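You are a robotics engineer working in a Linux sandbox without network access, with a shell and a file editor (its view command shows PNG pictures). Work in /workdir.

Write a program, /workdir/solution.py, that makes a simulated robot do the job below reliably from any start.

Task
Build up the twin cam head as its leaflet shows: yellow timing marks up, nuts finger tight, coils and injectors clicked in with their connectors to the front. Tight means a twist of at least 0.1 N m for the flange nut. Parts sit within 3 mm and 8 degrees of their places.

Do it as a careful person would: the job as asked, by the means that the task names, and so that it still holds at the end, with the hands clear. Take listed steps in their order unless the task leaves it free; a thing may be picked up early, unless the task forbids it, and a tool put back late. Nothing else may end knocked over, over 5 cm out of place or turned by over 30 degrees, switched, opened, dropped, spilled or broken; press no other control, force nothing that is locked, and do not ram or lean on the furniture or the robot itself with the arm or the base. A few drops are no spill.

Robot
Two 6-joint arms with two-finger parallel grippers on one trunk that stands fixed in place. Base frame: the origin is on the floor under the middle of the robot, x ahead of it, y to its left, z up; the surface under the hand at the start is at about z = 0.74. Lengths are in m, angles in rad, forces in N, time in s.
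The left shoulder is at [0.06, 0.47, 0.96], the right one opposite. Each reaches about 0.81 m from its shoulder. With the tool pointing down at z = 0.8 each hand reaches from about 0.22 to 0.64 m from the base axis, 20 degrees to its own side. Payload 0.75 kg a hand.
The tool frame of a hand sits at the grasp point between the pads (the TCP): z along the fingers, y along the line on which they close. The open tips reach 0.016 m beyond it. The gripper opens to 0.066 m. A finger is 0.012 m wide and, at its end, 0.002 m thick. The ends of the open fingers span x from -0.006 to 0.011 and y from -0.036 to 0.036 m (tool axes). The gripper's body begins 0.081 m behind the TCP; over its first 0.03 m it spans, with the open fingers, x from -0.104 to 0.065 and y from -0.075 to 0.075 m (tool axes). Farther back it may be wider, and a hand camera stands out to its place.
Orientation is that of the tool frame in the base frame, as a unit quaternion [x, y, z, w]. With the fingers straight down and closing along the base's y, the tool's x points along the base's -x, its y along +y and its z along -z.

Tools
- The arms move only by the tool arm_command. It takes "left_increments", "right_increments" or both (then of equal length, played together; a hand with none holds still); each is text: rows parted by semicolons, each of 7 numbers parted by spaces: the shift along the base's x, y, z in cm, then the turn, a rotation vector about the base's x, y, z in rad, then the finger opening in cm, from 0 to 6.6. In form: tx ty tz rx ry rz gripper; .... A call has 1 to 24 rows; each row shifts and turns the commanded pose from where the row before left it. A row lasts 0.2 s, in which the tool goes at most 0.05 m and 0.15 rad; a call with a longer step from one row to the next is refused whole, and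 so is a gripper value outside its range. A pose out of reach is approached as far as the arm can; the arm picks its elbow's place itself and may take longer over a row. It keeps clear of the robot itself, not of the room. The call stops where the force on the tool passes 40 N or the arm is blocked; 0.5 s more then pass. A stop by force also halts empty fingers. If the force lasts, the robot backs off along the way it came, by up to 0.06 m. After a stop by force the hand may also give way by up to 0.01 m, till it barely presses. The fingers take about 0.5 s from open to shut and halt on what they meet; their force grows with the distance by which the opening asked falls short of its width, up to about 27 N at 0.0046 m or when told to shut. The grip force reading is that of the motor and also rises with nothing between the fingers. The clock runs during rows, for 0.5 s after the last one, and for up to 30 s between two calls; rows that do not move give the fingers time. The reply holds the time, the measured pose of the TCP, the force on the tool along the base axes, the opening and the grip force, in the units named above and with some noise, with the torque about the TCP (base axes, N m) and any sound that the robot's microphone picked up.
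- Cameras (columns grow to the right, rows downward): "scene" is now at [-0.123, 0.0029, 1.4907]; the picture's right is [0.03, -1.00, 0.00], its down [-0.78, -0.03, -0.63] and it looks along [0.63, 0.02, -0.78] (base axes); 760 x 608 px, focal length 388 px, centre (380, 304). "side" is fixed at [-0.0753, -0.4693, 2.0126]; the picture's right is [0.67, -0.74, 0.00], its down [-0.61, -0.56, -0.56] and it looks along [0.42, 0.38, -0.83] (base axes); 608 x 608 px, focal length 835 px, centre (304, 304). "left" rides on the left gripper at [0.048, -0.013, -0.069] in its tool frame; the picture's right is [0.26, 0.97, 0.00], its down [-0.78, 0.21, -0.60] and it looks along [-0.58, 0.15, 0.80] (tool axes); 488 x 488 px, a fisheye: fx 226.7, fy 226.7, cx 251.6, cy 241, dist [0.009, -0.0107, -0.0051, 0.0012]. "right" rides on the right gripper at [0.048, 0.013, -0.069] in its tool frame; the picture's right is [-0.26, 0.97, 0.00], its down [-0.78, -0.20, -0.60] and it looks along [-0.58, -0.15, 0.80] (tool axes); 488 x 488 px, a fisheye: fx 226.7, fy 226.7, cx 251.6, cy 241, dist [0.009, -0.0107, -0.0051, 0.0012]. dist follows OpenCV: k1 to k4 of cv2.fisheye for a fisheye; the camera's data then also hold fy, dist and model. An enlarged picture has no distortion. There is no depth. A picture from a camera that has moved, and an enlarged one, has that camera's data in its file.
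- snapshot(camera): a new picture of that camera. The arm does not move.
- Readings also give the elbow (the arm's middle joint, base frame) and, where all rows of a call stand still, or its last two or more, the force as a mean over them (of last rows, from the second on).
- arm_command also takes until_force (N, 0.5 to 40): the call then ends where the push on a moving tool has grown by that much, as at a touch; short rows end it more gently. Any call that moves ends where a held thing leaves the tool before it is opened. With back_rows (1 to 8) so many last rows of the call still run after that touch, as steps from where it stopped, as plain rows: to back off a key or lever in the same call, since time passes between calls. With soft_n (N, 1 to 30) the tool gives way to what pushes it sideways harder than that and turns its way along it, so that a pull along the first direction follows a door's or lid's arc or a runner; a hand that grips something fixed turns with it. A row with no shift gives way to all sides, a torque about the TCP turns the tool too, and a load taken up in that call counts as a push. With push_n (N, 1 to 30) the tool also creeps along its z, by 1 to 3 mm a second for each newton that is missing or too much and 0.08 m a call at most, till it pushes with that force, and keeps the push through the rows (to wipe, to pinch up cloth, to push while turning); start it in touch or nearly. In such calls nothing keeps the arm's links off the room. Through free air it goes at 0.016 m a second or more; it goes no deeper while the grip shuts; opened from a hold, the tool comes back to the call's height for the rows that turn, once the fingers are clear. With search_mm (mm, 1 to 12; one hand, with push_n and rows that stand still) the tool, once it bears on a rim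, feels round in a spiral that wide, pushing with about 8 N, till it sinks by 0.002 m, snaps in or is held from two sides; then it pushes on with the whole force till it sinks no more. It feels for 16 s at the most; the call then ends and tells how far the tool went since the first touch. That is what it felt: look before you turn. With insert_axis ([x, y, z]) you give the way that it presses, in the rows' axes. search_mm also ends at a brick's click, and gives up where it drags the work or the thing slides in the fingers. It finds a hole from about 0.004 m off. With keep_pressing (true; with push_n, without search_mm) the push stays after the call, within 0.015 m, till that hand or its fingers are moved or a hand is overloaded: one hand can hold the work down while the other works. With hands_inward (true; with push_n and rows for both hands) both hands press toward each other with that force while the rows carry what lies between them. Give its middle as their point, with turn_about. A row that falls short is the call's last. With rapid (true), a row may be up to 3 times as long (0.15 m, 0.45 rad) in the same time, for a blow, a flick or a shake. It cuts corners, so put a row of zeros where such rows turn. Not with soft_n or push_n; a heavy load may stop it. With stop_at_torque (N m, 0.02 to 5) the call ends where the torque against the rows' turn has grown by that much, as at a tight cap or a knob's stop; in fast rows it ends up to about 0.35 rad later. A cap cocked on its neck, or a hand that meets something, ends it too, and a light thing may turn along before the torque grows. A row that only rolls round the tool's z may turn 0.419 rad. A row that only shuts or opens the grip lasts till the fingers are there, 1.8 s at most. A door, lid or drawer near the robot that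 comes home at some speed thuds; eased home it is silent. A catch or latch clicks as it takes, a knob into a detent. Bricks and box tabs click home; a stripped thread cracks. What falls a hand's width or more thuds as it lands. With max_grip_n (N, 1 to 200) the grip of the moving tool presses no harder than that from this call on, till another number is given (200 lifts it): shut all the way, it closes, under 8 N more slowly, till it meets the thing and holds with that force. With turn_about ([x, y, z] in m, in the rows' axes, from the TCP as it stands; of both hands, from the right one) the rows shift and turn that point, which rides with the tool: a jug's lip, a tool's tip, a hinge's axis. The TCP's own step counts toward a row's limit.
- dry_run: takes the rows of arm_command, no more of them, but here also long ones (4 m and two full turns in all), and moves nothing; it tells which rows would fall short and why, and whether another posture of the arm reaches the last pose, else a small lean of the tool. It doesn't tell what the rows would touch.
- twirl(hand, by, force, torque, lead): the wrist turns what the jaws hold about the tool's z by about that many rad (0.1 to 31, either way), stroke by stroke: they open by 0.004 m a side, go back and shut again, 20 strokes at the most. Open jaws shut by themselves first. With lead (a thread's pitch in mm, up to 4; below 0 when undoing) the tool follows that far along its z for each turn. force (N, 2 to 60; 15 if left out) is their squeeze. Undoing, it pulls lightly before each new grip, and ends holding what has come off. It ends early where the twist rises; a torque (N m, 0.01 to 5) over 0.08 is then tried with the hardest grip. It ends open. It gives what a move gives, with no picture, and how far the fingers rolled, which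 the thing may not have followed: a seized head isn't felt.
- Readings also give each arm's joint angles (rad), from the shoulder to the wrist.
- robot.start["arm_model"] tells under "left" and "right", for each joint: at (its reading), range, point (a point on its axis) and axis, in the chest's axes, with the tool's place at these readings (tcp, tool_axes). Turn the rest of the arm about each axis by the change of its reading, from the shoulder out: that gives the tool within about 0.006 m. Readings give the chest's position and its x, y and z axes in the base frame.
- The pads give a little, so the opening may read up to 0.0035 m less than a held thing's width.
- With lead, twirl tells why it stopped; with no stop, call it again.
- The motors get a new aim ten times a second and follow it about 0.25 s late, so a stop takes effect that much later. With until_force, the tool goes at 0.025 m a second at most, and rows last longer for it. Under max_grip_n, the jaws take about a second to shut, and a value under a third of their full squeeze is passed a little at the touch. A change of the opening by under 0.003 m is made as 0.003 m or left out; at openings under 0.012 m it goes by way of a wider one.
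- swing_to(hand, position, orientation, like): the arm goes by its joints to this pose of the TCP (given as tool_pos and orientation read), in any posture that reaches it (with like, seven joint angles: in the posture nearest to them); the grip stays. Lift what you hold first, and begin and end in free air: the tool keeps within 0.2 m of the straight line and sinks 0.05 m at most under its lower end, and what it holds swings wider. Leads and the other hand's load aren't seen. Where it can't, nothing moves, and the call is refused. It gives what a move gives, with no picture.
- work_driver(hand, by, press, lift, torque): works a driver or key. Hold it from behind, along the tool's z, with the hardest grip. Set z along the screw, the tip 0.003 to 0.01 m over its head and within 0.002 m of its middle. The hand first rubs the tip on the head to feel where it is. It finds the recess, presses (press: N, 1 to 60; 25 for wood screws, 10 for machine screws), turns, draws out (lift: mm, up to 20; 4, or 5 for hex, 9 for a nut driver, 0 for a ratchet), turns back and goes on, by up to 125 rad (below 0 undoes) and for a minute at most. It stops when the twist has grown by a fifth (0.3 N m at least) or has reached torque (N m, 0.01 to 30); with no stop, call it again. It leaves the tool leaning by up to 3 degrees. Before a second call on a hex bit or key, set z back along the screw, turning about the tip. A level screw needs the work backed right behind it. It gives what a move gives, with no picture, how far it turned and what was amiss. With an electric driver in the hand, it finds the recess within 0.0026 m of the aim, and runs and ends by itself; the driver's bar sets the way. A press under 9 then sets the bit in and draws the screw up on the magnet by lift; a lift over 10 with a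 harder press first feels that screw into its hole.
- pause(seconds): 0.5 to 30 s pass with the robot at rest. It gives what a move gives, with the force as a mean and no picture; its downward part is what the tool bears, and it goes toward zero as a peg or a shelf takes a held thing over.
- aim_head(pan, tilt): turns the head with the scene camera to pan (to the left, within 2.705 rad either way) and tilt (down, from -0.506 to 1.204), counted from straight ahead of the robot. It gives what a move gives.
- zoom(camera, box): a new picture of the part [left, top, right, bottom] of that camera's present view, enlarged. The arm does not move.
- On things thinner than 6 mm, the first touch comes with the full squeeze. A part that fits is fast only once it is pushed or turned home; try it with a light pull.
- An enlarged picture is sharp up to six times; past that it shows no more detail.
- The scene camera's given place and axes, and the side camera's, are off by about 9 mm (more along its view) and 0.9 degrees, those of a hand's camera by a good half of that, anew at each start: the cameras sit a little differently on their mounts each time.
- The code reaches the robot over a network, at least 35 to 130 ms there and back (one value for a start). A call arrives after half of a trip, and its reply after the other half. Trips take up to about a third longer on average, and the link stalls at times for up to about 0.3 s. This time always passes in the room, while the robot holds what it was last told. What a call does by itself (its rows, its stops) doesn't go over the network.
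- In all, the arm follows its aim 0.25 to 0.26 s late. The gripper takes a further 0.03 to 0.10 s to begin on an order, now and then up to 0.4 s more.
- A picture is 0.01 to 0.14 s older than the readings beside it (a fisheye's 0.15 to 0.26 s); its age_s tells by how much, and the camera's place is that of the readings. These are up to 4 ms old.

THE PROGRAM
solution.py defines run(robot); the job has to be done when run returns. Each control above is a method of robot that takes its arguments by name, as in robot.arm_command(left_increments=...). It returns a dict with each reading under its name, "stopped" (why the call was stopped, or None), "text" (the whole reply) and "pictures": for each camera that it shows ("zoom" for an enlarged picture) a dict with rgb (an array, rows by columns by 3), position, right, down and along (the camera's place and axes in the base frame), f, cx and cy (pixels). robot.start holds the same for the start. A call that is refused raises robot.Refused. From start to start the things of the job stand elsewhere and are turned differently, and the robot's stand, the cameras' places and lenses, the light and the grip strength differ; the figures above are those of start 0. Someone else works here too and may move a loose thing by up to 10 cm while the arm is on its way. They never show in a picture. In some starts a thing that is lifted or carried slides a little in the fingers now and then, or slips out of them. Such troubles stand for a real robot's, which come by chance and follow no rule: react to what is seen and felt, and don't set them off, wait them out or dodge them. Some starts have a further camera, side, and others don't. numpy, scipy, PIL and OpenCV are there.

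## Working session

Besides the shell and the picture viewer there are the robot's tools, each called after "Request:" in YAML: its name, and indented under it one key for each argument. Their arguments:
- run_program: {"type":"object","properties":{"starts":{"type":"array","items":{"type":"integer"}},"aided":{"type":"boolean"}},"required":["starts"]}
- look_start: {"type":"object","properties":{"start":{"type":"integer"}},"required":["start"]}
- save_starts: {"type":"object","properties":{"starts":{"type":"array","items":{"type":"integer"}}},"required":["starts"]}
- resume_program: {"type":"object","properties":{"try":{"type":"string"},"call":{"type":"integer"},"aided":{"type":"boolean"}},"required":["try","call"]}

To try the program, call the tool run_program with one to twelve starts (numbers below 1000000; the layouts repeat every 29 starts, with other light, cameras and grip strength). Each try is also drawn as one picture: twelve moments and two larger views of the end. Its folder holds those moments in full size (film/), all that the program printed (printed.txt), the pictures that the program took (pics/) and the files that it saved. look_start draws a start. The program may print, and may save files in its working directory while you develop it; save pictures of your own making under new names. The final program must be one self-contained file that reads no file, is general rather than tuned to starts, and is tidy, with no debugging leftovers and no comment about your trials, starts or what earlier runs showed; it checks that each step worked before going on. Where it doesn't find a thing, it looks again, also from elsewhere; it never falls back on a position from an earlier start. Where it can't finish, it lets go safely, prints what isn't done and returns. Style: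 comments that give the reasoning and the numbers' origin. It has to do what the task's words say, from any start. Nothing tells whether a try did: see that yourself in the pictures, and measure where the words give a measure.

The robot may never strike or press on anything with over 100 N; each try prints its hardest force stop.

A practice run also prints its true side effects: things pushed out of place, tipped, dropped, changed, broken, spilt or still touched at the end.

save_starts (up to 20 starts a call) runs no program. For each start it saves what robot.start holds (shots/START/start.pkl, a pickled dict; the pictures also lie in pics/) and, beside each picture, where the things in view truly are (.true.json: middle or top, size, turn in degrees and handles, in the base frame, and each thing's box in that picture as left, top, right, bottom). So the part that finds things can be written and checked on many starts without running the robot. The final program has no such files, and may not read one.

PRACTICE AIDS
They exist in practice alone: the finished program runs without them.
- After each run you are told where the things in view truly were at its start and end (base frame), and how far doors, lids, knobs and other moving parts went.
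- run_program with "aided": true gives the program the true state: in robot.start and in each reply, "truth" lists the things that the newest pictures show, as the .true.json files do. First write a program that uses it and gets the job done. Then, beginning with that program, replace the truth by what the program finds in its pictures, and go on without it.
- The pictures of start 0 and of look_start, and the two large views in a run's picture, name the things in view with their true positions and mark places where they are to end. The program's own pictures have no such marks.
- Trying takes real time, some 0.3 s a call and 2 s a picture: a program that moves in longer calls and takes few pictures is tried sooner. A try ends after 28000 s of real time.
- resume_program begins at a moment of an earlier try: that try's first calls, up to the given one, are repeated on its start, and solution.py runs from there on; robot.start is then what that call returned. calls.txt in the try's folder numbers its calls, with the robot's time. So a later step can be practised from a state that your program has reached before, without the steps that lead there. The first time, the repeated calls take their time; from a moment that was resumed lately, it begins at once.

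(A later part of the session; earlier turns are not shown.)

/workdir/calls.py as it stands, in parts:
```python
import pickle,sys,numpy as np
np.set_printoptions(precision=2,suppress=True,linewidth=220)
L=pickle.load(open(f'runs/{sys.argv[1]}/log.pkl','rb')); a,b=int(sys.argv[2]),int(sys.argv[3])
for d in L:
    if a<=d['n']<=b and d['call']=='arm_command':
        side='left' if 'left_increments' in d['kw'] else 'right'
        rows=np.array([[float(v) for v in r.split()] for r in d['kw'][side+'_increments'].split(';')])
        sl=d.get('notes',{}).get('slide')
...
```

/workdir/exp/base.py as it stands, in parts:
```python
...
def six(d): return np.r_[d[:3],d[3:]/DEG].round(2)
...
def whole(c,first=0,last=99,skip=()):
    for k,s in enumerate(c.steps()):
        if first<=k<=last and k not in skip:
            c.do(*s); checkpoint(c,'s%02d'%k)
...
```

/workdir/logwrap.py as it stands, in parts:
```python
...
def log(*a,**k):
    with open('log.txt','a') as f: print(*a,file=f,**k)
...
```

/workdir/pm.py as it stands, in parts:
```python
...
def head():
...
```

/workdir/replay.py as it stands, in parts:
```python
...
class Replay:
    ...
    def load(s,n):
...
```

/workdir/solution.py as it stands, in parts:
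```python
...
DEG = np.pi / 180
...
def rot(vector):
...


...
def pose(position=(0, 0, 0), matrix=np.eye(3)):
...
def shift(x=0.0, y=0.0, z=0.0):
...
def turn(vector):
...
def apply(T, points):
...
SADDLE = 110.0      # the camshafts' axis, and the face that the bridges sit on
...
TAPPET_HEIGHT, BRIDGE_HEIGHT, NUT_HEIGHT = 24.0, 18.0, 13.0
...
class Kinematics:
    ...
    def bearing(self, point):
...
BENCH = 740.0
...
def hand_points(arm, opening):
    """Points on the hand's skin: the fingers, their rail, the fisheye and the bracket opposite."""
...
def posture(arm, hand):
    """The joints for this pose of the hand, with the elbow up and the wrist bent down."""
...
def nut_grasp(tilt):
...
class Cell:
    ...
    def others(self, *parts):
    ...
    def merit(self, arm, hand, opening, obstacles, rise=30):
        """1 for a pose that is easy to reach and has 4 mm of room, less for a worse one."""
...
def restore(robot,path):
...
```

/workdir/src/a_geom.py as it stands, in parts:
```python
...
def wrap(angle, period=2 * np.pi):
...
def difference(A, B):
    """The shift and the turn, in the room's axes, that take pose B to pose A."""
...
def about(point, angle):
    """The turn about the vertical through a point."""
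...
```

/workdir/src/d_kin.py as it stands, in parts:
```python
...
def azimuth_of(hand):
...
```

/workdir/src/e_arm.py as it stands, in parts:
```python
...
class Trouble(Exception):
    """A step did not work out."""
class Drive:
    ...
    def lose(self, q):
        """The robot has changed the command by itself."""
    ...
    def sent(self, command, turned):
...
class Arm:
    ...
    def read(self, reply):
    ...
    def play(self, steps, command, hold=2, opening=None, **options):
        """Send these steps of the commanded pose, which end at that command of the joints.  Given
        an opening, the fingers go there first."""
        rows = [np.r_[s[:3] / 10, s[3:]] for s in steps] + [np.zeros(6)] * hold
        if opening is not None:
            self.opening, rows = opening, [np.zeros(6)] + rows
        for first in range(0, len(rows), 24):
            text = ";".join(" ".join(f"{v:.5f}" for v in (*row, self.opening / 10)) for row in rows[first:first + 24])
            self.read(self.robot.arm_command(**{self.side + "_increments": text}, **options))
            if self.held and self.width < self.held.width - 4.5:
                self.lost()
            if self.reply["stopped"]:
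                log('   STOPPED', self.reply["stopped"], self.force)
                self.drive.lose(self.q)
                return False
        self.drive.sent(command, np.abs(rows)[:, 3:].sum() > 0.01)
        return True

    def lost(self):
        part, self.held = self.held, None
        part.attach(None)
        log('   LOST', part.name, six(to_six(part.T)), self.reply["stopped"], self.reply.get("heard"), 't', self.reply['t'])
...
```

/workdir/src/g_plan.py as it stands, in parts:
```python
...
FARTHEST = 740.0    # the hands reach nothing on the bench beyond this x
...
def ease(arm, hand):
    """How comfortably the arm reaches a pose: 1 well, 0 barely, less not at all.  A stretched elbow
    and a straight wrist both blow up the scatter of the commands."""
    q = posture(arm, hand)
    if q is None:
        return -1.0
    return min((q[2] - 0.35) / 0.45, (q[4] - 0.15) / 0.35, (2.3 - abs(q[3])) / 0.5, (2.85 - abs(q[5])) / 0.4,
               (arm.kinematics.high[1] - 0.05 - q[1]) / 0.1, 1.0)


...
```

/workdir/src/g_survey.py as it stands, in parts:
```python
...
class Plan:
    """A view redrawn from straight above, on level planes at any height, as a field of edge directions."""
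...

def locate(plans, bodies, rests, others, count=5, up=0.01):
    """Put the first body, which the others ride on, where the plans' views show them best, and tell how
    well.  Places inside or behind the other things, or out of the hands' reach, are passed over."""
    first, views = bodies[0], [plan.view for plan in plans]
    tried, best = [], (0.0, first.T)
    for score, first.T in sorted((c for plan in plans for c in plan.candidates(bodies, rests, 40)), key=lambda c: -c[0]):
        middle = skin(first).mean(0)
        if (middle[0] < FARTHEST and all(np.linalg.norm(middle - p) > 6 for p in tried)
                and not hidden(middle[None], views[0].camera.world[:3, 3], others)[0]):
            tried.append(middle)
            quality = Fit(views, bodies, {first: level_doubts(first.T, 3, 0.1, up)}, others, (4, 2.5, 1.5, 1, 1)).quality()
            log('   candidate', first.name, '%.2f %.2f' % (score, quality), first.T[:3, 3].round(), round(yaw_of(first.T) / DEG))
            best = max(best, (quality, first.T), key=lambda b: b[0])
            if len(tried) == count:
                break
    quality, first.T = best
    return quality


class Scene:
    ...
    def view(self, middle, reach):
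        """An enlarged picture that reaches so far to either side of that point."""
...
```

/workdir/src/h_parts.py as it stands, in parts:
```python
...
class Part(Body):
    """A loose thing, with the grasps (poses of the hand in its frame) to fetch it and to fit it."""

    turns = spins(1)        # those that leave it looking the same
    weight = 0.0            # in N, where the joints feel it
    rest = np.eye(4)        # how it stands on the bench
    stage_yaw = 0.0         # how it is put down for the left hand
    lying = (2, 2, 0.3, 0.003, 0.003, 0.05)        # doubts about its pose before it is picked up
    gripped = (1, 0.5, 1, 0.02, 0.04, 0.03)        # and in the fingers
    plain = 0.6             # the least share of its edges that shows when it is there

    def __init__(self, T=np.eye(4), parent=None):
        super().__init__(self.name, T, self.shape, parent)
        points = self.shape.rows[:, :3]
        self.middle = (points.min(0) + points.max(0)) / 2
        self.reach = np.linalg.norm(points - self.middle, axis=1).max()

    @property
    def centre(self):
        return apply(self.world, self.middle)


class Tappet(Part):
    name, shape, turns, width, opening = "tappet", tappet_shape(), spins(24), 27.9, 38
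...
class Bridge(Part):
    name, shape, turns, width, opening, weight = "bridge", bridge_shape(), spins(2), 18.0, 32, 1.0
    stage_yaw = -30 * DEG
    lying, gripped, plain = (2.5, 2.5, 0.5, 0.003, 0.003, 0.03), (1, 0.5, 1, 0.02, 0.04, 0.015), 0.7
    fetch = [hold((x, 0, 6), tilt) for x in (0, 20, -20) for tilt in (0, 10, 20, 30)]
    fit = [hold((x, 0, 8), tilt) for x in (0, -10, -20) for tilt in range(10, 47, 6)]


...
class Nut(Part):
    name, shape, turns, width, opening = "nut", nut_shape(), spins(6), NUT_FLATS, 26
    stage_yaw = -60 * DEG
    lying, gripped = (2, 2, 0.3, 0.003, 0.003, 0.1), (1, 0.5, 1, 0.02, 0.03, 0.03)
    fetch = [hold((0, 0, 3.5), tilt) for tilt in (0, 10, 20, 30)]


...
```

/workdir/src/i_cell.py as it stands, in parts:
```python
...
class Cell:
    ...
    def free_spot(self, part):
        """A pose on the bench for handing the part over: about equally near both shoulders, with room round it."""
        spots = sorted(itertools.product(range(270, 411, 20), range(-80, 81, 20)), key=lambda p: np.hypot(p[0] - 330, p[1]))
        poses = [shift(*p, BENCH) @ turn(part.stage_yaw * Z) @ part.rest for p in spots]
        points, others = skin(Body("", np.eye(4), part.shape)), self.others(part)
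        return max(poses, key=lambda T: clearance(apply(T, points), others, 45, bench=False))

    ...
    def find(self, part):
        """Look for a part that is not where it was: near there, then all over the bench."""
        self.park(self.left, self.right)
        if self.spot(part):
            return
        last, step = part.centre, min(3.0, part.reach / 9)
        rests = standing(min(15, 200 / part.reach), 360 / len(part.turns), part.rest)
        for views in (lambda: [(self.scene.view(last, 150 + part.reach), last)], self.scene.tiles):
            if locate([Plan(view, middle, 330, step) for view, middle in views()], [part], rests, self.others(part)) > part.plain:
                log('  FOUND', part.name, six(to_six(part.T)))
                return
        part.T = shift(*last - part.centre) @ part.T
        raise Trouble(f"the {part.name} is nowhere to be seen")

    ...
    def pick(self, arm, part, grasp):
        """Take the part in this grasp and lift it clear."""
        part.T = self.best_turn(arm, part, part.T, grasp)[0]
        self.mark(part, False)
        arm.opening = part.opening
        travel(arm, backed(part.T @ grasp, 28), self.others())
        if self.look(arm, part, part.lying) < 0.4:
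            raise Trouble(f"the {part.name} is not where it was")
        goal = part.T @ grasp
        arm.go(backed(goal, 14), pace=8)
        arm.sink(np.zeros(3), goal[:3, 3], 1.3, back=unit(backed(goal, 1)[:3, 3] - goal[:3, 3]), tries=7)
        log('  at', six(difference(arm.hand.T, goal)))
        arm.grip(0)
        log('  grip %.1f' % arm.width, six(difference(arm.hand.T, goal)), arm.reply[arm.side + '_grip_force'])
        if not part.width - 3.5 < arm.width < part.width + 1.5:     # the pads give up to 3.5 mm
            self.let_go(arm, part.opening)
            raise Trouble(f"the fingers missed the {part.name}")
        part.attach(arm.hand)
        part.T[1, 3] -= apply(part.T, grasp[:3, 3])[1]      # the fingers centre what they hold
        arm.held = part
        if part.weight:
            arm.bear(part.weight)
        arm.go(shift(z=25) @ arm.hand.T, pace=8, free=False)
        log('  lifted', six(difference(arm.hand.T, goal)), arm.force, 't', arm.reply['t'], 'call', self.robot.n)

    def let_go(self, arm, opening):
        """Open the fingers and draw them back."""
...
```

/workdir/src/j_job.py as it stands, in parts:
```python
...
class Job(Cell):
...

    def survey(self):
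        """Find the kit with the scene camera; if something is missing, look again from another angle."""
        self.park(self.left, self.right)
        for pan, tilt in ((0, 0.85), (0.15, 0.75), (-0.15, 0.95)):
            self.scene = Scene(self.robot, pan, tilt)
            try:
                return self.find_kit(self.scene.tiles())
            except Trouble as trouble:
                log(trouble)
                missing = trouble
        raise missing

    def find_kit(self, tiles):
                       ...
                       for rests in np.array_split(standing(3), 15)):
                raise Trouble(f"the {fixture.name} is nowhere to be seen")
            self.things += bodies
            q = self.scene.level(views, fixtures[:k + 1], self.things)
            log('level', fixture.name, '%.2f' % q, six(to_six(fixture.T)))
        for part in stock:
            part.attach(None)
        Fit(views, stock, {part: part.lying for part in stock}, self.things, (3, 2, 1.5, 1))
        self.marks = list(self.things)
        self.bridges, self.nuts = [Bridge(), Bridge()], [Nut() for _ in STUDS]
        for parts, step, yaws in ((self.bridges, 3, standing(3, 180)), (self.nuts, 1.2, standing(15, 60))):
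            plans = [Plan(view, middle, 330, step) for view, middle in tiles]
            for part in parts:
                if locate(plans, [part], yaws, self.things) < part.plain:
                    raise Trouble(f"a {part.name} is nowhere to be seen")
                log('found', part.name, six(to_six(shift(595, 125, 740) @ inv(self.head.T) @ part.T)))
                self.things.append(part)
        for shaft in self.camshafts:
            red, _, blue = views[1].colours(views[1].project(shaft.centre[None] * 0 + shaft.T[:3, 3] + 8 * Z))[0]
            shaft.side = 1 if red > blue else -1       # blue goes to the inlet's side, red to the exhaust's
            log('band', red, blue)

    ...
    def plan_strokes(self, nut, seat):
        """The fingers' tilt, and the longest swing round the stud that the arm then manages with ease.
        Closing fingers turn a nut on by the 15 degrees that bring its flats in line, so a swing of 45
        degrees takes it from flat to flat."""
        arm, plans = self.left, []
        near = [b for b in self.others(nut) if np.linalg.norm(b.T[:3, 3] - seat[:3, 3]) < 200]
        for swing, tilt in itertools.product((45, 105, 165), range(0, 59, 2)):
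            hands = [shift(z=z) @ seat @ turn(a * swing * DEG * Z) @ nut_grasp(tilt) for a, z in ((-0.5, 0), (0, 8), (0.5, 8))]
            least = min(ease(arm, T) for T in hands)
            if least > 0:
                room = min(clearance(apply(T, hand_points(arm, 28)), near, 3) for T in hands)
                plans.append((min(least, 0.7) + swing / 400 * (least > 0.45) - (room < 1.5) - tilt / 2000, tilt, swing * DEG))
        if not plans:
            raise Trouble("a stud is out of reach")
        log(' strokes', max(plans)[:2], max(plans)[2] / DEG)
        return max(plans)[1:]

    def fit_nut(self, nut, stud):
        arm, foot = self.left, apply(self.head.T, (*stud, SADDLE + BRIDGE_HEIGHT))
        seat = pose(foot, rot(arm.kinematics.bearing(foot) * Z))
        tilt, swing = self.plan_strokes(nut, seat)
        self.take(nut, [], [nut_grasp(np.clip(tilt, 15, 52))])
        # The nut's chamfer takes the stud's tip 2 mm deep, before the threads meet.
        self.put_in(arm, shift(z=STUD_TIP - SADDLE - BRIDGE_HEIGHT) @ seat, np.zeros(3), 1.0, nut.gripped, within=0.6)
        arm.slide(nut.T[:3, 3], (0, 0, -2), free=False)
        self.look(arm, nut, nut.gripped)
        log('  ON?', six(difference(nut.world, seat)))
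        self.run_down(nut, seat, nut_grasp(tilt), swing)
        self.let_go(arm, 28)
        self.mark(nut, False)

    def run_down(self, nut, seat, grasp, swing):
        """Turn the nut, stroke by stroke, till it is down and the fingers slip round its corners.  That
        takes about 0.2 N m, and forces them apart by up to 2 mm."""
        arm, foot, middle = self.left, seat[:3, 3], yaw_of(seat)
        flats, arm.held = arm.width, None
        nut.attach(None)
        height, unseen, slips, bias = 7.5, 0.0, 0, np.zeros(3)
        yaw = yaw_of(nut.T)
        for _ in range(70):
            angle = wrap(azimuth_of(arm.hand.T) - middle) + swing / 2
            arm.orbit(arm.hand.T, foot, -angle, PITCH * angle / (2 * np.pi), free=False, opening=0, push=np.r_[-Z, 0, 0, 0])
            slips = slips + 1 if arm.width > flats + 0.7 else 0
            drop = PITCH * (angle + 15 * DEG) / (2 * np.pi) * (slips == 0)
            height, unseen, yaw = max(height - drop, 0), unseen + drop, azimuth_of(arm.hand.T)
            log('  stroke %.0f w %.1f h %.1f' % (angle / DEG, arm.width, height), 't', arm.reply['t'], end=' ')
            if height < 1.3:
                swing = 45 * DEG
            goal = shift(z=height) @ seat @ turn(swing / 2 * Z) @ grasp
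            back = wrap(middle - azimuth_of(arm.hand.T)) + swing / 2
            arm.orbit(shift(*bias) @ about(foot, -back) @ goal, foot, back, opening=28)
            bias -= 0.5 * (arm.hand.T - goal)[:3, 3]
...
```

```bash
cd /workdir && python3 - <<'E'
import pickle,re
for s in (0,3,4):
    L=pickle.load(open(f'runs/041_start{s}/log.pkl','rb'))
    print('start',s)
    for d in L:
        t=d.get('text','')
        if 'out of reach' in t or 'short by' in t:
            i=t.find('out of reach'); print(d['n'],t[max(0,i-30):i+170].replace('\n',' | '))
E
grep -n "fit_nut" -A45 runs/041_start0/log.txt | head -90 | cut -c1-170
```

```text
start 0
508 88, 0.2079, 1.1072] | left hand out of reach, approached as far as the arm can: row 1 (row 1: the arm would meet the robot's body; short by 0.005 m and 0.0 rad) | right_tool_pos: [0.2769, -0.4363, 0.9441]
start 3
start 4
322 1151, 0.232, 1.144] | left hand out of reach, approached as far as the arm can: row 17 (row 17: the arm would meet the robot's body; short by 0.004 m and 0.017 rad) | right_tool_pos: [0.2766, -0.4345, 0.9
481 14, 0.2101, 1.1119] | left hand out of reach, approached as far as the arm can: row 2 (row 2: the arm would meet the robot's body; short by 0.004 m and 0.0 rad) | right_tool_pos: [0.278, -0.4354, 0.946] | r
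482 14, 0.2101, 1.1119] | left hand out of reach, approached as far as the arm can: row 1 (row 1: the arm would meet the robot's body; short by 0.005 m and 0.0 rad) | right_tool_pos: [0.278, -0.4354, 0.946] | r
484 49, 0.2099, 1.1112] | left hand out of reach, approached as far as the arm can: row 2 (row 2: the arm would meet the robot's body; short by 0.004 m and 0.0 rad) | right_tool_pos: [0.278, -0.4354, 0.946] | r
487 149, 0.2091, 1.109] | left hand out of reach, approached as far as the arm can: row 2 (row 2: the arm would meet the robot's body; short by 0.004 m and 0.0 rad) | right_tool_pos: [0.278, -0.4355, 0.946] | r
498 115, 0.2082, 1.108] | left hand out of reach, approached as far as the arm can: row 1 (row 1: the arm would meet the robot's body; short by 0.004 m and 0.0 rad) | right_tool_pos: [0.2781, -0.4355, 0.9461]
499 115, 0.2082, 1.108] | left hand out of reach, approached as far as the arm can: row 2 (row 2: the arm would meet the robot's body; short by 0.004 m and 0.0 rad) | right_tool_pos: [0.2781, -0.4355, 0.9461]
514 139, 0.2082, 1.108] | left hand out of reach, approached as far as the arm can: row 1 (row 1: the arm would meet the robot's body; short by 0.003 m and 0.0 rad) | right_tool_pos: [0.2781, -0.4355, 0.9461]
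529 .112, 0.21, 1.1119] | left hand out of reach, approached as far as the arm can: row 3 (row 3: the arm would meet the robot's body; short by 0.006 m and 0.0 rad) | right_tool_pos: [0.2781, -0.4355, 0.9461]
531 138, 0.209, 1.1099] | left hand out of reach, approached as far as the arm can: row 1 (row 1: the arm would meet the robot's body; short by 0.003 m and 0.0 rad) | right_tool_pos: [0.2781, -0.4355, 0.9461]
532 138, 0.209, 1.1099] | left hand out of reach, approached as far as the arm can: row 2 (row 2: the arm would meet the robot's body; short by 0.006 m and 0.0 rad) | right_tool_pos: [0.2781, -0.4355, 0.9461]
535 138, 0.209, 1.1099] | left hand out of reach, approached as far as the arm can: row 2 (row 2: the arm would meet the robot's body; short by 0.003 m and 0.0 rad) | right_tool_pos: [0.2781, -0.4355, 0.9461]
339:===== fit_nut (70, -95) attempt 0 t 852.7 call 479
340-  [v054]  spot nut 0.75 [-0.06  0.11  0.01 -0.01  0.    6.66]
341- strokes (np.float64(0.41625152431654233), 58) 45.0
342- grasp nut left merit -1.05 tool [ 0.79  0.   -0.62] [4.32 0.   7.65]
343- grasp nut right merit 0.87 tool [ 0.  0. -1.] [0.  0.  3.5]
344-  [v055]  look nut marks 0.87 part 0.53 0.61 [-0.64  0.43 -0.05  0.02  0.01 -1.2 ] hand [-0.35 -0.04  0.65 -0.11  0.07  0.  ]
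345-  at [ 0.01  0.16  0.39 -0.25 -0.04 -0.32]
346-  grip 12.3 [ 0.06 -0.36  0.05 -0.38 -0.06 -0.45] 27.1
347-  lifted [-0.43 -0.98 23.76 -0.66  0.18 -0.41] [-0.4 -0.4 -5. ] t 875.0 call 490
348-  [v056]  look nut marks 0.65 part 0.56 0.64 [-0.76  0.14  1.95 -0.89 -1.46  0.65] hand [ 0.07  0.08 -0.27  0.01 -0.06 -0.01]
349-   lower [-0.54  0.72  3.25 -0.23 -0.59  0.11] 1.9
350-   lower [-0.47  1.31  0.47 -0.19 -0.38 -0.02] 2.7
351-   lower [ 0.2   2.23  0.27  0.28 -0.64 -0.05] 6.0
352-  [v057]  spot nut 0.78 [ 0.41 -0.07  0.    0.    0.03 -1.22]
353- grasp nut left merit 0.79 tool [ 0.79  0.   -0.62] [4.32 0.   7.65]
354- grasp nut left merit 0.79 tool [ 0.79  0.   -0.62] [4.32 0.   7.65]
355-  [v058]  look nut marks 0.73 part 0.64 0.67 [-0.66  0.26  0.03 -0.01  0.04  0.15] hand [-0.06  0.06 -0.37  0.02 -0.08 -0.01]
356-  at [-0.15 -3.31  4.71 -0.73  0.08 -0.34]
357-  grip 12.1 [-0.13 -3.27  4.72 -0.83  0.09 -0.21] 26.8
358-  lifted [ 0.12 -5.81 31.37 -0.42  0.33 -0.34] [ 0.4 -4.8 -4.5] t 913.2 call 514
359-  [v059]  look nut marks 0.79 part 0.66 0.66 [-0.2   0.17 -0.04  0.01 -0.06  0.83] hand [-0.17 -0.05  0.17  0.03 -0.09 -0.08]
360-  go miss [ 1.45 -3.55  7.92  0.1  -0.43  0.28]
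361-   poised [ 0.68 -0.71  6.38]
362-   down [ 1.45 -1.67  2.48] 1.4
363-   down [ 1.93 -1.96  3.03] 1.9
364-  ENTER False [ 1.93 -1.96  3.03 -0.52 -1.49  0.04] call 530
365-  [v060]  look nut marks 0.75 part 0.65 0.68 [ 0.26  0.07 -0.06 -0.16 -0.04  0.39] hand [-0.04 -0.1   0.04  0.01 -0.06 -0.1 ]
366-  go miss [ 0.32 -0.01  5.18  0.03  0.33  0.3 ]
367-   poised [-0.36 -0.11  3.  ]
368-   down [ 0.59  0.02 -0.05] 1.7
369-   down [-0.39  0.1   0.46] 0.4
370-  ENTER False [-0.39  0.1   0.46  0.1  -0.24  0.09] call 540
371-  [v061]  look nut marks 0.73 part 0.57 0.63 [ 0.14 -0.12 -0.32 -0.26 -0.98  0.32] hand [-0.   -0.16 -0.03  0.   -0.08 -0.1 ]
372-  go miss [-0.11 -0.21 -6.98  0.48  0.71 -0.11]
373-  go miss [ 0.8  -0.65 -3.37  0.32  0.33 -0.14]
374-   poised [ 0.12 -0.16  5.11]
375-   down [-0.02 -0.02  0.16] -0.9
376-   down [ 0.25 -0.04  0.1 ] 1.1
377-  ENTER False [ 0.25 -0.04  0.1   0.   -0.45  0.15] call 557
378-  [v062]  look nut marks 0.78 part 0.60 0.68 [ 0.9  -0.08 -2.44  0.21 -0.71  0.65] hand [-0.15 -0.06  0.12  0.02 -0.08 -0.07]
379-  go miss [-0.56 -0.2  -2.38  0.46  0.54  0.12]
380-  go miss [-0.92 -0.72 -0.27  0.21  0.68 -0.03]
381-  go miss [-0.6  -0.84  2.79  0.13  0.6   0.01]
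382-   poised [-0.32  0.15  1.89]
383-   down [-0.59  0.16 -0.88] -0.2
384-   down [-0.55  0.23 -1.  ] 1.5
--
390:===== fit_nut (70, -95) attempt 1 t 990.8 call 576
391-  [v064]  spot nut 0.29 [-11.18  -3.19  -0.15   0.    -0.   -15.77]
392-   candidate nut 0.34 0.26 [631. -79. 740.] -2
393-   candidate nut 0.31 0.19 [680. -79. 740.] 0
394-   candidate nut 0.30 0.22 [656. -76. 740.] -18
395-   candidate nut 0.30 0.36 [690. -79. 740.] 0
396-   candidate nut 0.38 0.49 [ 580. -573.  740.] -14
397-   candidate nut 0.38 0.36 [604. -78. 740.] 1
398-   candidate nut 0.37 0.37 [ 566. -583.  740.] -30
399-   candidate nut 0.33 0.38 [ 588. -565.  740.] -29
400-   candidate nut 0.32 0.24 [648. -78. 740.] -30
401-TROUBLE the nut is nowhere to be seen
402:===== fit_nut (70, -95) attempt 2 t 998.0 call 583
403-  [v065]  spot nut 0.24 [-8.78 -5.63 -0.11  0.   -0.01 -6.08]
404-   candidate nut 0.34 0.25 [630. -79. 740.] -2
405-   candidate nut 0.31 0.24 [681. -79. 740.] 0
406-   candidate nut 0.31 0.37 [690. -79. 740.] -1
407-   candidate nut 0.31 0.22 [662. -76. 740.] 3
408-   candidate nut 0.38 0.34 [604. -78. 740.] 0
409-   candidate nut 0.38 0.53 [ 580. -573.  740.] -14
410-   candidate nut 0.38 0.37 [ 566. -583.  740.] -30
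411-   candidate nut 0.33 0.40 [ 588. -565.  740.] -28
412-   candidate nut 0.32 0.32 [631. -78. 740.] 0
413-TROUBLE the nut is nowhere to be seen
414:===== fit_nut (70, -95) attempt 3 t 998.0 call 588
415-  [v066]  spot nut 0.24 [-8.73 -5.64 -0.11 -0.   -0.01 -3.57]
416-   candidate nut 0.35 0.24 [631. -79. 740.] -1
417-   candidate nut 0.31 0.25 [660. -76. 740.] 0
418-   candidate nut 0.31 0.19 [681. -79. 740.] 1
419-   candidate nut 0.31 0.36 [690. -79. 740.] 0
420-   candidate nut 0.38 0.53 [ 580. -573.  740.] -15
421-   candidate nut 0.38 0.41 [604. -78. 740.] -29
422-   candidate nut 0.37 0.34 [ 566. -583.  740.] -30
423-   candidate nut 0.33 0.42 [ 588. -564.  740.] -26
424-   candidate nut 0.31 0.35 [ 640. -582.  740.] -30
425-TROUBLE the nut is nowhere to be seen
```

```bash
cd /workdir && python3 calls.py 041_start0 503 514 | cut -c1-200; python3 calls.py 041_start4 318 323 | cut -c1-200;  python3 calls.py 041_start4 478 488 | cut -c1-200; ls runs/041_start0 runs/041_start0/film | head -60 | tr '\n' ' '; python3 - <<'E'
import pickle
s=pickle.load(open('shots/0/start.pkl','rb'))
print(s['arm_model']['left'])
E
```

```text
505 l 6 cmd [ -0.42  -1.31 -13.74] pos [326.   -0.8 779.1] F [-1.0, 6.4, 3.9] q [ 1.35  0.86  1.51 -1.24  0.96  2.19] w 27.7   
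506 l 4 cmd [ 2.15  1.71 -8.71] pos [325.7  -1.2 771.1] F [-1.5, 5.3, 3.2] q [ 1.35  0.87  1.51 -1.26  0.95  2.21] w 27.7 want [ 0.64  0.2  -8.37] got [-0.31 -0.34 -7.92]  
507 l 3 cmd [-0.15  1.09 -3.95] pos [325.8  -1.5 770.5] F [-0.8, 3.1, 3.3] q [ 1.35  0.87  1.51 -1.26  0.95  2.21] w 27.7 want [ 0.95  0.54 -3.62] got [ 0.15 -0.26 -0.56]  
508 l 3 cmd [-0.57  3.09 -3.86] pos [325.8  -1.5 770.5] F [-0.5, 2.7, 2.8] q [ 1.35  0.87  1.51 -1.26  0.95  2.21] w 27.7 want [ 0.8   0.81 -3.28] got [0. 0. 0.]  
509 l 3 cmd [-0.53 -0.76 -0.31] pos [325.8  -1.5 770.5] F [-0.4, 3.4, 3.4] q [ 1.35  0.87  1.51 -1.26  0.95  2.21] w 27.7 want [ 0.8   0.81 -3.28] got [0. 0. 0.]  
510 l 3 cmd [ 1.03 -3.19  2.51] pos [326.2  -3.8 770.9] F [-2.1, 8.3, 2.4] q [ 1.35  0.88  1.49 -1.25  0.95  2.2 ] w 27.7 want [ 0.8   0.81 -3.28] got [ 0.44 -2.52  0.33]  
511 l 3 cmd [-0.8   3.92 -3.73] pos [326.4  -4.1 771.2] F [-1.0, 0.6, 1.6] q [ 1.35  0.88  1.49 -1.26  0.95  2.21] w 27.7 want [ 0.37  3.32 -3.48] got [ 0.25 -0.3   0.31]  
512 l 3 cmd [-0.06  0.55 -0.68] pos [326.4  -3.8 769.8] F [-0.5, 3.2, 3.9] q [ 1.35  0.88  1.49 -1.26  0.95  2.21] w 27.7 want [ 0.11  3.62 -3.67] got [-0.04  0.31 -1.41]  
513 l 3 cmd [0. 0. 0.] pos [326.4  -3.8 769.8] F [-1.0, 1.6, 2.6] q [ 1.35  0.88  1.49 -1.26  0.95  2.21] w 12.1   
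514 l 7 cmd [ 2.17 -4.89 41.53] pos [326.8  -6.1 796.6] F [0.4, -4.8, -4.5] q [ 1.35  0.83  1.5  -1.21  0.97  2.13] w 12.1   
318 r 3 cmd [0. 0. 0.] pos [314.4  -1.  761.5] F [-0.7, -2.0, -1.4] q [ 1.27  0.78  1.57 -0.95  0.7   0.49] w 34.6   
319 r 7 cmd [-20.7    1.13  25.57] pos [296.4   1.1 784.1] F [1.8, 7.0, -5.3] q [ 1.31  0.72  1.59 -0.9   0.75  0.47] w 34.6   
320 r 22 cmd [ -14.48 -442.3   151.96] pos [ 276.6 -434.6  948. ] F [1.0, 1.1, -2.9] q [ 0.09 -0.41  2.36  0.09  1.16 -0.11] w 34.6   
322 l 21 cmd [  23.69 -444.39 -152.87] pos [292.8   8.5 805.3] F [-1.5, 6.9, 2.7] q [ 1.35  0.73  1.5  -0.84  0.99  0.26] w 33.4   
480 l 5 cmd [ -1.18  -1.27 -11.97] pos [311.8   3.5 775. ] F [-1.1, 6.9, 3.0] q [ 1.37  0.85  1.52 -1.19  0.97  2.2 ] w 27.7   
481 l 4 cmd [ 4.3   0.73 -8.41] pos [313.7   2.  773.9] F [-1.2, 5.7, 5.2] q [ 1.37  0.85  1.52 -1.2   0.97  2.2 ] w 27.7 want [-0.52 -0.91 -8.2 ] got [ 1.85 -1.59 -1.02]  
482 l 4 cmd [-6.09  1.89 -4.96] pos [313.7   2.  773.9] F [-2.1, 5.8, 3.9] q [ 1.37  0.85  1.52 -1.2   0.97  2.2 ] w 27.7 want [-2.36  0.69 -7.58] got [0. 0. 0.]  
483 l 4 cmd [ 0.15 -1.93  0.12] pos [314.6   0.8 772.8] F [-1.7, 6.5, 3.5] q [ 1.36  0.86  1.51 -1.2   0.96  2.2 ] w 27.7 want [-2.36  0.69 -7.58] got [ 0.93 -1.21 -1.12]  
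484 l 4 cmd [-1.62  3.09 -4.94] pos [314.6   0.8 772.8] F [-0.3, 5.1, 4.4] q [ 1.36  0.86  1.51 -1.2   0.96  2.2 ] w 27.7 want [-3.29  1.89 -6.91] got [0. 0. 0.]  
485 l 4 cmd [-0.61  0.24 -1.23] pos [314.6   0.8 772.8] F [-1.9, 5.1, 3.7] q [ 1.36  0.86  1.51 -1.2   0.96  2.2 ] w 27.7 want [-3.29  1.89 -6.91] got [0. 0. 0.]  
486 l 4 cmd [ 0.53 -3.38  0.94] pos [315.3  -1.6 772.2] F [-1.1, 7.6, 3.3] q [ 1.36  0.87  1.5  -1.19  0.97  2.19] w 27.7 want [-3.29  1.89 -6.91] got [ 0.62 -2.4  -0.56]  
487 l 4 cmd [-1.67  4.1  -3.45] pos [315.4  -1.7 772.3] F [0.0, -2.1, 1.6] q [ 1.36  0.87  1.5  -1.19  0.97  2.2 ] w 27.7 want [-3.91  4.29 -6.58] got [ 0.13 -0.13  0.05]  
488 l 3 cmd [0. 0. 0.] pos [315.5  -1.8 772.5] F [0.3, -2.1, 1.9] q [ 1.36  0.87  1.5  -1.2   0.97  2.2 ] w 0.0   
runs/041_start0: calls.txt ck_cal.pkl ck_s00.pkl ck_s01.pkl ck_s02.pkl ck_s03.pkl ck_s04.pkl ck_s05.pkl ck_s06.pkl ck_s07.pkl ck_s08.pkl ck_s09.pkl ck_s10.pkl ck_s11.pkl film film.png log.pkl log.txt pics printed.txt solution.py v001_tappet.jpg v002_tappet.jpg v003_tappet.jpg v004_tappet.jpg v005_tappet.jpg v006_tappet.jpg v007_tappet.jpg v008_tappet.jpg v009_tappet.jpg v010_tappet.jpg v011_tappet.jpg v012_tappet.jpg v013_tappet.jpg v014_tappet.jpg v015_tappet.jpg v016_tappet.jpg v017_tappet.jpg v018_tappet.jpg v019_tappet.jpg v020_tappet.jpg v021_tappet.jpg v022_tappet.jpg v023_tappet.jpg v024_tappet.jpg v025_tappet.jpg v026_tappet.jpg v027_tappet.jpg v028_camshaft.jpg v029_camshaft.jpg v030_spot_camshaft.jpg v031_camshaft.jpg v032_camshaft.jpg v033_camshaft.jpg v034_camshaft.jpg v035_camshaft.jpg v036_spot_camshaft.jpg v037_camshaft.jpg v038_camshaft.jpg {'at': [-0.94579, 0.01414, 0.0, 1.62455, -0.00297, 1.51111, -0.94318], 'range': [[-3.05433, 3.05433], [-1.81514, 1.22173], [0.0, 0.0], [0.03491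, 3.10669], [-3.05433, 3.05433], [-1.8326, 2.19911], [-3.05433, 3.05433]], 'point': [[0.06, 0.47, -0.0481], [0.06, 0.47, 0.0], [0.06, 0.47, 0.0], [0.0973, 0.5217, 0.2991], [0.2141, 0.6836, 0.2855], [0.2725, 0.7645, 0.2787], [0.2717, 0.7639, 0.174]], 'axis': [[0.0, 0.0, -1.0], [-0.811, 0.5851, 0.0], [0.0, 0.0, 0.0], [-0.811, 0.5851, 0.0], [-0.5838, -0.8091, 0.068], [-0.8108, 0.5853, 0.0029], [0.0073, 0.0051, 1.0]], 'slides': [False, False, False, False, False, False, False], 'tcp': [0.2711, 0.7634, 0.079], 'tool_axes': [[-1.0, -0.0032, 0.0065], [-0.0032, 1.0, -0.0051], [-0.0065, -0.0051, -1.0]]}
```

View /workdir/start0/pics/000_side.png

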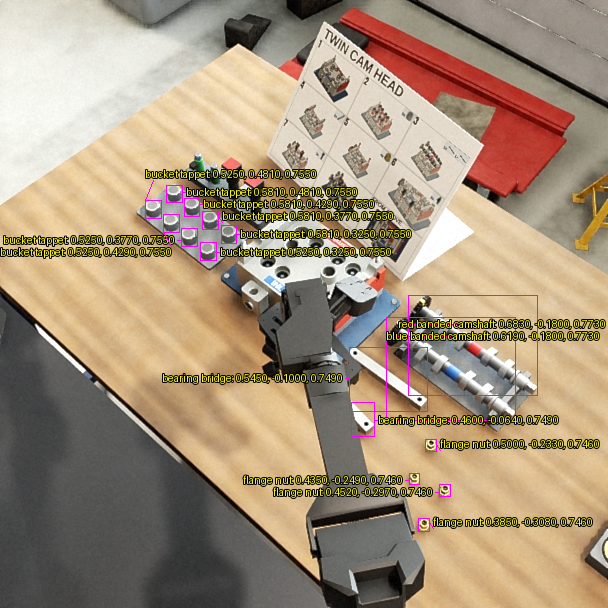

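```bash
cd /workdir && cat dev.py | head -30; cat > t3.py <<'E'
import sys; sys.argv=['x']
import solution as S
from solution import *
class R: pass
for s in (0,3,4):
    c=restore(R(),f'runs/041_start{s}/ck_s11.pkl'); arm=c.left
    foot=apply(c.head.T,(70,-95,SADDLE+BRIDGE_HEIGHT)); seat=pose(foot,rot(arm.kinematics.bearing(foot)*Z))
    print(s,foot,arm.calibration.errors[6:9])
    for tilt in (52,55,58,61):
        out=[]
        for z,a in ((23.5,0),(9.5,0),(8,22.5),(0,-22.5),(8,-22.5)):
            q=posture(arm,shift(z=z)@seat@turn(a*DEG*Z)@nut_grasp(tilt)); out.append('  --  ' if q is None else '%.2f/%.2f'%(q[2],q[4]))
        print(tilt,out,'bench %.1f'%(apply(nut_grasp(tilt),hand_points(arm,26))[:,2].min()), 'cam', np.sort(apply(nut_grasp(tilt),hand_points(arm,26))[176:,2])[0])
E
python3 t3.py
```

```text
import glob, json, pickle, os, sys
import numpy as np
from PIL import Image
np.set_printoptions(precision=2, suppress=True, linewidth=220)
for _f in sorted(glob.glob('/workdir/src/[a-y]_*.py')):
    exec(compile(open(_f).read(), _f, 'exec'))
def loadpic(path):
    d=json.load(open(path.replace('.png','.json'))); d['rgb']=np.array(Image.open(path).convert('RGB')); return d
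def picpose(p):
    M=np.array([p['right'],p['down'],p['along']],float).T
    u,_,vt=np.linalg.svd(M); return pose(np.array(p['position'])*1000,u@vt)
def draw(view,bodies,obstacles=(),scale=2,crop=None,fit=None):
    im=cv2.resize(view.rgb,None,fx=scale,fy=scale,interpolation=cv2.INTER_CUBIC)
    es=[e for e in fit.edges if e.view is view] if fit else [Edges(view,b,list(bodies)+list(obstacles)) for b in bodies]
    for e in es:
        if not len(e.rows): continue
        e.match(1.0)
        for p,a,o,s in zip(e.pixels,e.along,e.offset,e.strength):
            c=(0,255,0) if abs(o)<1 and s>0.15 else (255,0,255)
            p1=((p+0.5-a*1.2)*scale-0.5)*16; p2=((p+0.5+a*1.2)*scale-0.5)*16
            cv2.line(im,tuple(np.round(p1).astype(int)),tuple(np.round(p2).astype(int)),c,1,cv2.LINE_AA,4)
    if crop is not None: im=im[int(crop[1]*scale):int(crop[3]*scale),int(crop[0]*scale):int(crop[2]*scale)]
    return im
def rectify(view,T,us,vs,res=0.25,grid=10):
    """plane = T's xy; picture right = +x, up = +y"""
    U,V=np.meshgrid(np.arange(us[0],us[1],res),np.arange(vs[1],vs[0],-res))
    P=apply(T,np.stack([U,V,0*U],-1)); px=view.project(P).astype(np.float32)
    im=cv2.remap(view.rgb,px,None,cv2.INTER_CUBIC)
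    ov=im.copy()
    for u in np.arange(np.ceil(us[0]/grid)*grid,us[1],grid):
0 [663.08  32.42 868.  ] [-4.13 -0.11  2.5 ]
52 ['0.65/0.56', '0.67/0.53', '0.39/0.81', '0.36/0.82', '0.33/0.85'] bench 3.6 cam 13.121057395065257
55 ['0.75/0.45', '0.77/0.42', '0.55/0.69', '0.53/0.71', '0.52/0.72'] bench 3.5 cam 8.281359820932002
58 ['0.83/0.34', '0.85/0.31', '0.65/0.62', '0.63/0.63', '0.62/0.65'] bench 3.4 cam 3.431297802368677
61 ['0.90/0.24', '0.91/0.21', '0.73/0.56', '0.71/0.58', '0.70/0.59'] bench -1.4 cam -1.415834977755483
3 [659.17  42.06 868.  ] [-13.16  10.09   3.17]
52 ['0.59/0.62', '0.62/0.58', '  --  ', '  --  ', '  --  '] bench 3.6 cam 13.121057395065257
55 ['0.71/0.49', '0.73/0.46', '0.45/0.76', '0.46/0.75', '0.44/0.77'] bench 3.5 cam 8.281359820932002
58 ['0.80/0.38', '0.81/0.35', '0.58/0.67', '0.59/0.66', '0.58/0.67'] bench 3.4 cam 3.431297802368677
61 ['0.87/0.28', '0.88/0.25', '0.67/0.60', '0.67/0.60', '0.67/0.61'] bench -1.4 cam -1.415834977755483
4 [676.09  26.49 868.  ] [10.66 -2.18 -1.22]
52 ['0.68/0.54', '0.70/0.50', '0.37/0.82', '0.46/0.75', '0.44/0.77'] bench 3.6 cam 13.121057395065257
55 ['0.78/0.42', '0.80/0.39', '0.55/0.70', '0.60/0.64', '0.59/0.66'] bench 3.5 cam 8.281359820932002
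58 ['0.86/0.31', '0.87/0.28', '0.65/0.62', '0.69/0.57', '0.69/0.58'] bench 3.4 cam 3.431297802368677
61 ['0.93/0.21', '0.94/0.18', '0.73/0.57', '0.76/0.52', '0.76/0.53'] bench -1.4 cam -1.415834977755483
```

```bash
cd /workdir && sed -n 384,389p runs/041_start0/log.txt | cut -c1-170; grep -n "fit_nut" -A32 runs/041_start3/log.txt | sed -n 12,36p | cut -c1-170; cat > t3.py <<'E'
from solution import *
class R: pass
c=restore(R(),f'runs/041_start0/ck_s11.pkl'); arm=c.left
import solution
old=solution.ease
def ease(arm,hand): return min(old(arm,hand),(hand[0,3]-215*hand[0,2]-175)/30)
solution.ease=ease
for tilt in (54,35,15):
  for p in ((330,0),(350,0),(370,-20),(390,-20),(390,-60)):
    row=[]
    for az in range(0,-121,-15):
        T=shift(*p,BENCH)@turn(az*DEG*Z)@nut_grasp(tilt); row.append(c.merit(arm,T,23,c.others()))
    print(tilt,p,np.array(row))
E
python3 t3.py
```

```text
   down [-0.55  0.23 -1.  ] 1.5
   press [-0.62  0.26 -1.01] 7.7
  ENTER True [-0.62  0.26 -1.01  0.4   0.29 -0.11] call 573
  [v063]  look nut marks 0.73 part 0.58 0.61 [ 0.35 -0.1   0.03 -0.09 -2.92  1.55] hand [ 0.3  -0.27 -0.36 -0.07  0.05 -0.05]
  ON? [-0.28  0.15  7.84  0.32  0.27  1.35]
TROUBLE the left arm does not reach [666.  30. 891.]
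337-   lower [ 0.63  1.17  1.37 -0.03 -0.24  0.1 ] 2.6
338-   lower [ 1.74  2.38  1.39  0.13 -0.37  0.09] 5.0
339-  [v054]  spot nut 0.85 [ 0.77  0.03  0.   -0.01  0.01 -0.92]
340- grasp nut left merit 0.79 tool [ 0.79  0.   -0.62] [4.32 0.   7.65]
341- grasp nut left merit 0.79 tool [ 0.79  0.   -0.62] [4.32 0.   7.65]
342-  [v055]  look nut marks 0.61 part 0.53 0.64 [-1.31 -0.1   0.08  0.    0.03  1.71] hand [ 0.1   0.15 -0.61  0.02 -0.13 -0.  ]
343-  at [-1.32 -0.46  0.44 -0.27  0.26  0.08]
344-  grip 12.2 [-1.48  0.62  0.22  0.05  0.37  0.19] 26.9
345-  lifted [-0.6   1.17 24.88  0.21  0.16  0.53] [ 2.8 -7.7 -6.1] t 888.5 call 487
346-  [v056]  look nut marks 0.76 part 0.66 0.64 [ 0.39 -0.09 -0.26 -0.13  0.06 -1.06] hand [-0.13  0.01  0.17  0.02 -0.1  -0.02]
347-  go miss [-0.65 -0.49  0.35  0.   -0.45 -0.52]
348-  go miss [ 0.51  0.11 -0.01 -0.13 -0.14  0.1 ]
349-   poised [-0.24  0.2   1.65]
350-   down [-0.58 -0.32 -1.7 ] 2.4
351-  ENTER True [-0.58 -0.32 -1.7  -0.34 -0.07  0.01] call 495
352-  [v057]  look nut marks 0.7 part 0.59 0.65 [ 0.39  0.07 -0.05 -0.02  0.02  0.35] hand [ 0.14 -0.01  0.01  0.04 -0.07  0.15]
353-  ON? [-0.04 -0.51  7.84 -0.19 -0.2   0.58]
354-TROUBLE the left arm does not reach [660.  40. 884.]
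355:===== fit_nut (70, -95) attempt 1 t 902.7 call 498
356-  [v058]  spot nut 0.26 [-11.34  -2.73  -0.14  -0.01  -0.01 -10.21]
357-   candidate nut 0.38 0.35 [705.  12. 740.] -29
358-   candidate nut 0.35 0.24 [724.  12. 740.] -30
359-   candidate nut 0.33 0.19 [734.  11. 740.] -30
360-   candidate nut 0.32 0.36 [681. -69. 740.] 0
361-   candidate nut 0.32 0.40 [699.  14. 740.] -14
54 (330, 0) [-0.59 -0.37  0.19 -1.9  -1.8  -0.33  0.64  0.8   0.78]
54 (350, 0) [ 0.06  0.25  0.42 -1.81 -1.72 -0.14  0.79  0.8   0.78]
54 (370, -20) [ 0.65  0.81  0.55 -1.61 -1.51  0.07  0.83  0.8   0.77]
54 (390, -20) [ 0.79  0.81  0.54 -1.51 -1.44  0.27  0.82 -0.62 -0.96]
54 (390, -60) [ 0.21  0.81  0.83 -0.14 -1.15  0.42  0.83  0.8  -0.44]
35 (330, 0) [ 0.85  0.87  0.71  0.18 -0.17  0.25  0.78  0.88  0.85]
35 (350, 0) [ 0.85  0.88  0.68  0.16 -0.08  0.35  0.88  0.87  0.85]
35 (370, -20) [0.85 0.88 0.78 0.29 0.12 0.49 0.9  0.87 0.84]
35 (390, -20) [0.86 0.88 0.78 0.32 0.22 0.6  0.89 0.87 0.84]
35 (390, -60) [ 0.53  0.88  0.9   0.61  0.47  0.75  0.9   0.87 -0.01]
15 (330, 0) [0.84 0.87 0.89 0.92 0.94 0.92 0.89 0.87 0.84]
15 (350, 0) [0.84 0.87 0.89 0.92 0.94 0.91 0.89 0.86 0.84]
15 (370, -20) [0.84 0.87 0.9  0.92 0.94 0.91 0.89 0.86 0.84]
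15 (390, -20) [0.85 0.87 0.9  0.92 0.94 0.91 0.88 0.86 0.83]
15 (390, -60) [-1.1   0.11  0.62  0.89  0.94  0.82  0.47 -0.14 -1.11]
```

```bash
cd /workdir && python3 - <<'E'
import re
def sub(f,a,b,n=1):
    s=open(f).read(); assert s.count(a)>=1,(f,a); open(f,'w').write(s.replace(a,b) if n==0 else s.replace(a,b,n))
sub('src/g_plan.py','''    and a straight wrist both blow up the scatter of the commands."""''','''    and a straight wrist both blow up the scatter of the commands, and the robot keeps the wrist
    (215 mm behind the fingertips) out of the 170 mm in front of its trunk."""''')
sub('src/g_plan.py','''(arm.kinematics.high[1] - 0.05 - q[1]) / 0.1, 1.0)''','''(arm.kinematics.high[1] - 0.05 - q[1]) / 0.1, (apply(hand, -215 * Z)[0] - 175) / 30, 1.0)''')
sub('src/e_arm.py','''        for first in range(0, len(rows), 24):
''','''        short = False
        for first in range(0, len(rows), 24):
''')
sub('src/e_arm.py','''                return False
        self.drive.sent(command, np.abs(rows)[:, 3:].sum() > 0.01)
''','''                return False
            short |= "out of reach" in self.reply["text"]
        self.drive.sent(command, np.abs(rows)[:, 3:].sum() > 0.01)
        if short:
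            log('   SHORT')
            self.drive.lose(self.q)
''')
sub('src/h_parts.py','''    stage_yaw = -60 * DEG
''','''    stage_yaw = -30 * DEG
''')
sub('src/i_cell.py','''range(270, 411, 20), range(-80, 81, 20)), key=lambda p: np.hypot(p[0] - 330, p[1]))''','''range(280, 421, 20), range(-80, 81, 20)), key=lambda p: np.hypot(p[0] - 340, p[1]))''')
sub('src/i_cell.py','''        log('  at', six(difference(arm.hand.T, goal)))
''','''        log('  at', six(difference(arm.hand.T, goal)))
        if np.linalg.norm(difference(arm.hand.T, goal)[:3]) > 3.5:
            self.let_go(arm, part.opening)
            raise Trouble(f"the fingers do not get to the {part.name}")
''')
sub('src/g_survey.py','''def locate(plans, bodies, rests, others, count=5, up=0.01):''','''def locate(plans, bodies, rests, others, count=5, up=0.01, near=None):''')
sub('src/g_survey.py','''    well.  Places inside or behind the other things, or out of the hands' reach, are passed over."""''','''    well.  Places inside or behind the other things, or out of the hands' reach, are passed over, and so
    are those farther from a point than `near` (the point and the distance) allows."""''')
sub('src/g_survey.py','''        if (middle[0] < FARTHEST and all(''','''        if near and np.linalg.norm((middle - near[0])[:2]) > near[1]:
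            continue
        if (middle[0] < FARTHEST and all(''')
sub('src/i_cell.py','''        for views in (lambda: [(self.scene.view(last, 150 + part.reach), last)], self.scene.tiles):
            if locate([Plan(view, middle, 330, step) for view, middle in views()], [part], rests, self.others(part)) > part.plain:''','''        for views in (lambda: [(self.scene.view(last, 150 + part.reach), last)], self.scene.tiles):
            if locate([Plan(view, middle, 330, step) for view, middle in views()], [part], rests, self.others(part), near=self.area) > part.plain:''')
sub('src/j_job.py','''        self.marks = list(self.things)
''','''        self.marks = list(self.things)
''')
sub('src/j_job.py','''if locate(plans, [part], yaws, self.things) < part.plain:''','''if locate(plans, [part], yaws, self.things, near=self.area) < part.plain:''')
sub('src/j_job.py','''    def survey(self):''','''    @property
    def area(self):
        """The kit lies round the head.  Farther off stands other work, with nuts of its own."""
        return self.head.T[:3, 3], 660

    def survey(self):''')
sub('src/j_job.py','range(0, 59, 2)','range(0, 57, 2)')
sub('src/j_job.py','np.clip(tilt, 15, 52)','np.clip(tilt, 15, 54)')
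sub('src/j_job.py','''            angle = wrap(azimuth_of(arm.hand.T) - middle) + swing / 2
''','''            angle = wrap(azimuth_of(arm.hand.T) - middle) + swing / 2
            while angle > 5 * DEG and ease(arm, about(foot, -angle) @ arm.hand.T) < -0.2:
                angle -= 3 * DEG
''')
E
cat > exp/r1.py <<'E'
def experiment(robot):
    import os
    s=os.getcwd().split('start')[-1]
    c=restore(robot,'/workdir/runs/041_start%s/ck_s11.pkl'%s); whole(c,12)
E
./mk.sh exp/base.py exp/r1.py; ls runs | tail -3
```

```text
041_start0
041_start3
041_start4
```

Request:
resume_program:
  try: "041_start0"
  call: 479
  aided: true

```text
start 0: the program ran to its end; ended at 2202 s after 637 calls; force stops 1, the hardest at 40 N; side effects: none; picture: runs/042_start0/film.png
truly, at the start (base frame, m): bucket tappet middle [0.525, 0.325, 0.755], turned -90.0 degrees; bucket tappet middle [0.525, 0.377, 0.755], turned -90.0 degrees; bucket tappet middle [0.525, 0.429, 0.755], turned -90.0 degrees; bucket tappet middle [0.525, 0.481, 0.755], turned -90.0 degrees; bucket tappet middle [0.581, 0.325, 0.755], turned -90.0 degrees; bucket tappet middle [0.581, 0.377, 0.755], turned -90.0 degrees; bucket tappet middle [0.581, 0.429, 0.755], turned -90.0 degrees; bucket tappet middle [0.581, 0.481, 0.755], turned -90.0 degrees; blue banded camshaft middle [0.619, -0.18, 0.773], turned -90.0 degrees; red banded camshaft middle [0.683, -0.18, 0.773], turned -90.0 degrees; bearing bridge middle [0.46, -0.064, 0.749], turned -8.0 degrees; bearing bridge middle [0.545, -0.1, 0.749], turned 2.0 degrees; flange nut middle [0.435, -0.249, 0.746], turned -79.0 degrees; flange nut middle [0.452, -0.297, 0.746], turned -50.0 degrees; flange nut middle [0.5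, -0.233, 0.746], turned -56.0 degrees; flange nut middle [0.385, -0.308, 0.746], turned -127.0 degrees
truly, at the end (base frame, m): bucket tappet middle [0.55, 0.063, 0.823], turned -90.0 degrees; bucket tappet middle [0.55, 0.099, 0.823], turned -165.0 degrees; bucket tappet middle [0.55, 0.151, 0.823], turned -119.0 degrees; bucket tappet middle [0.55, 0.187, 0.823], turned -179.0 degrees; bucket tappet middle [0.64, 0.063, 0.823], turned -75.0 degrees; bucket tappet middle [0.64, 0.099, 0.823], turned -104.0 degrees; bucket tappet middle [0.64, 0.151, 0.823], turned -149.0 degrees; bucket tappet middle [0.64, 0.187, 0.823], turned -105.0 degrees; blue banded camshaft middle [0.55, 0.13, 0.85], turned -90.0 degrees; red banded camshaft middle [0.64, 0.13, 0.85], turned -90.0 degrees; bearing bridge middle [0.596, 0.03, 0.859], turned 90.0 degrees; bearing bridge middle [0.594, 0.22, 0.859], turned 90.0 degrees; flange nut middle [0.525, 0.03, 0.875], turned 32.0 degrees; flange nut middle [0.665, 0.22, 0.875], turned 76.0 degrees; flange nut middle [0.525, 0.22, 0.876], turned 37.0 degrees; flange nut middle [0.665, 0.03, 0.875], turned -73.0 degrees
trouble: fit_nut (70, -95) the left arm was stopped on its way call 527
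trouble: fit_nut (-70, 95) the left arm does not reach [559. 156. 873.] call 1098
trouble: fit_nut (-70, 95) the left arm was stopped on its way call 1099
trouble: fit_nut (-70, 95) the nut slipped out of the fingers call 1110
trouble: fit_nut (-70, 95) the nut is nowhere to be seen call 1116
Traceback (most recent call last):
  File "solution.py", line 1973, in run
    try: experiment(Logged(robot))
         ~~~~~~~~~~^^^^^^^^^^^^^^^
  File "solution.py", line 1951, in experiment
    c=restore(robot,'/workdir/runs/041_start%s/ck_s11.pkl'%s); whole(c,12)
                                                               ~~~~~^^^^^^
  File "solution.py", line 1946, in whole
    c.do(*s); checkpoint(c,'s%02d'%k)
    ~~~~^^^^
  File "solution.py", line 1918, in do
    raise Trouble(f"the {part.name} could not be fitted")
<run_path>.Trouble: the nut could not be fitted
```

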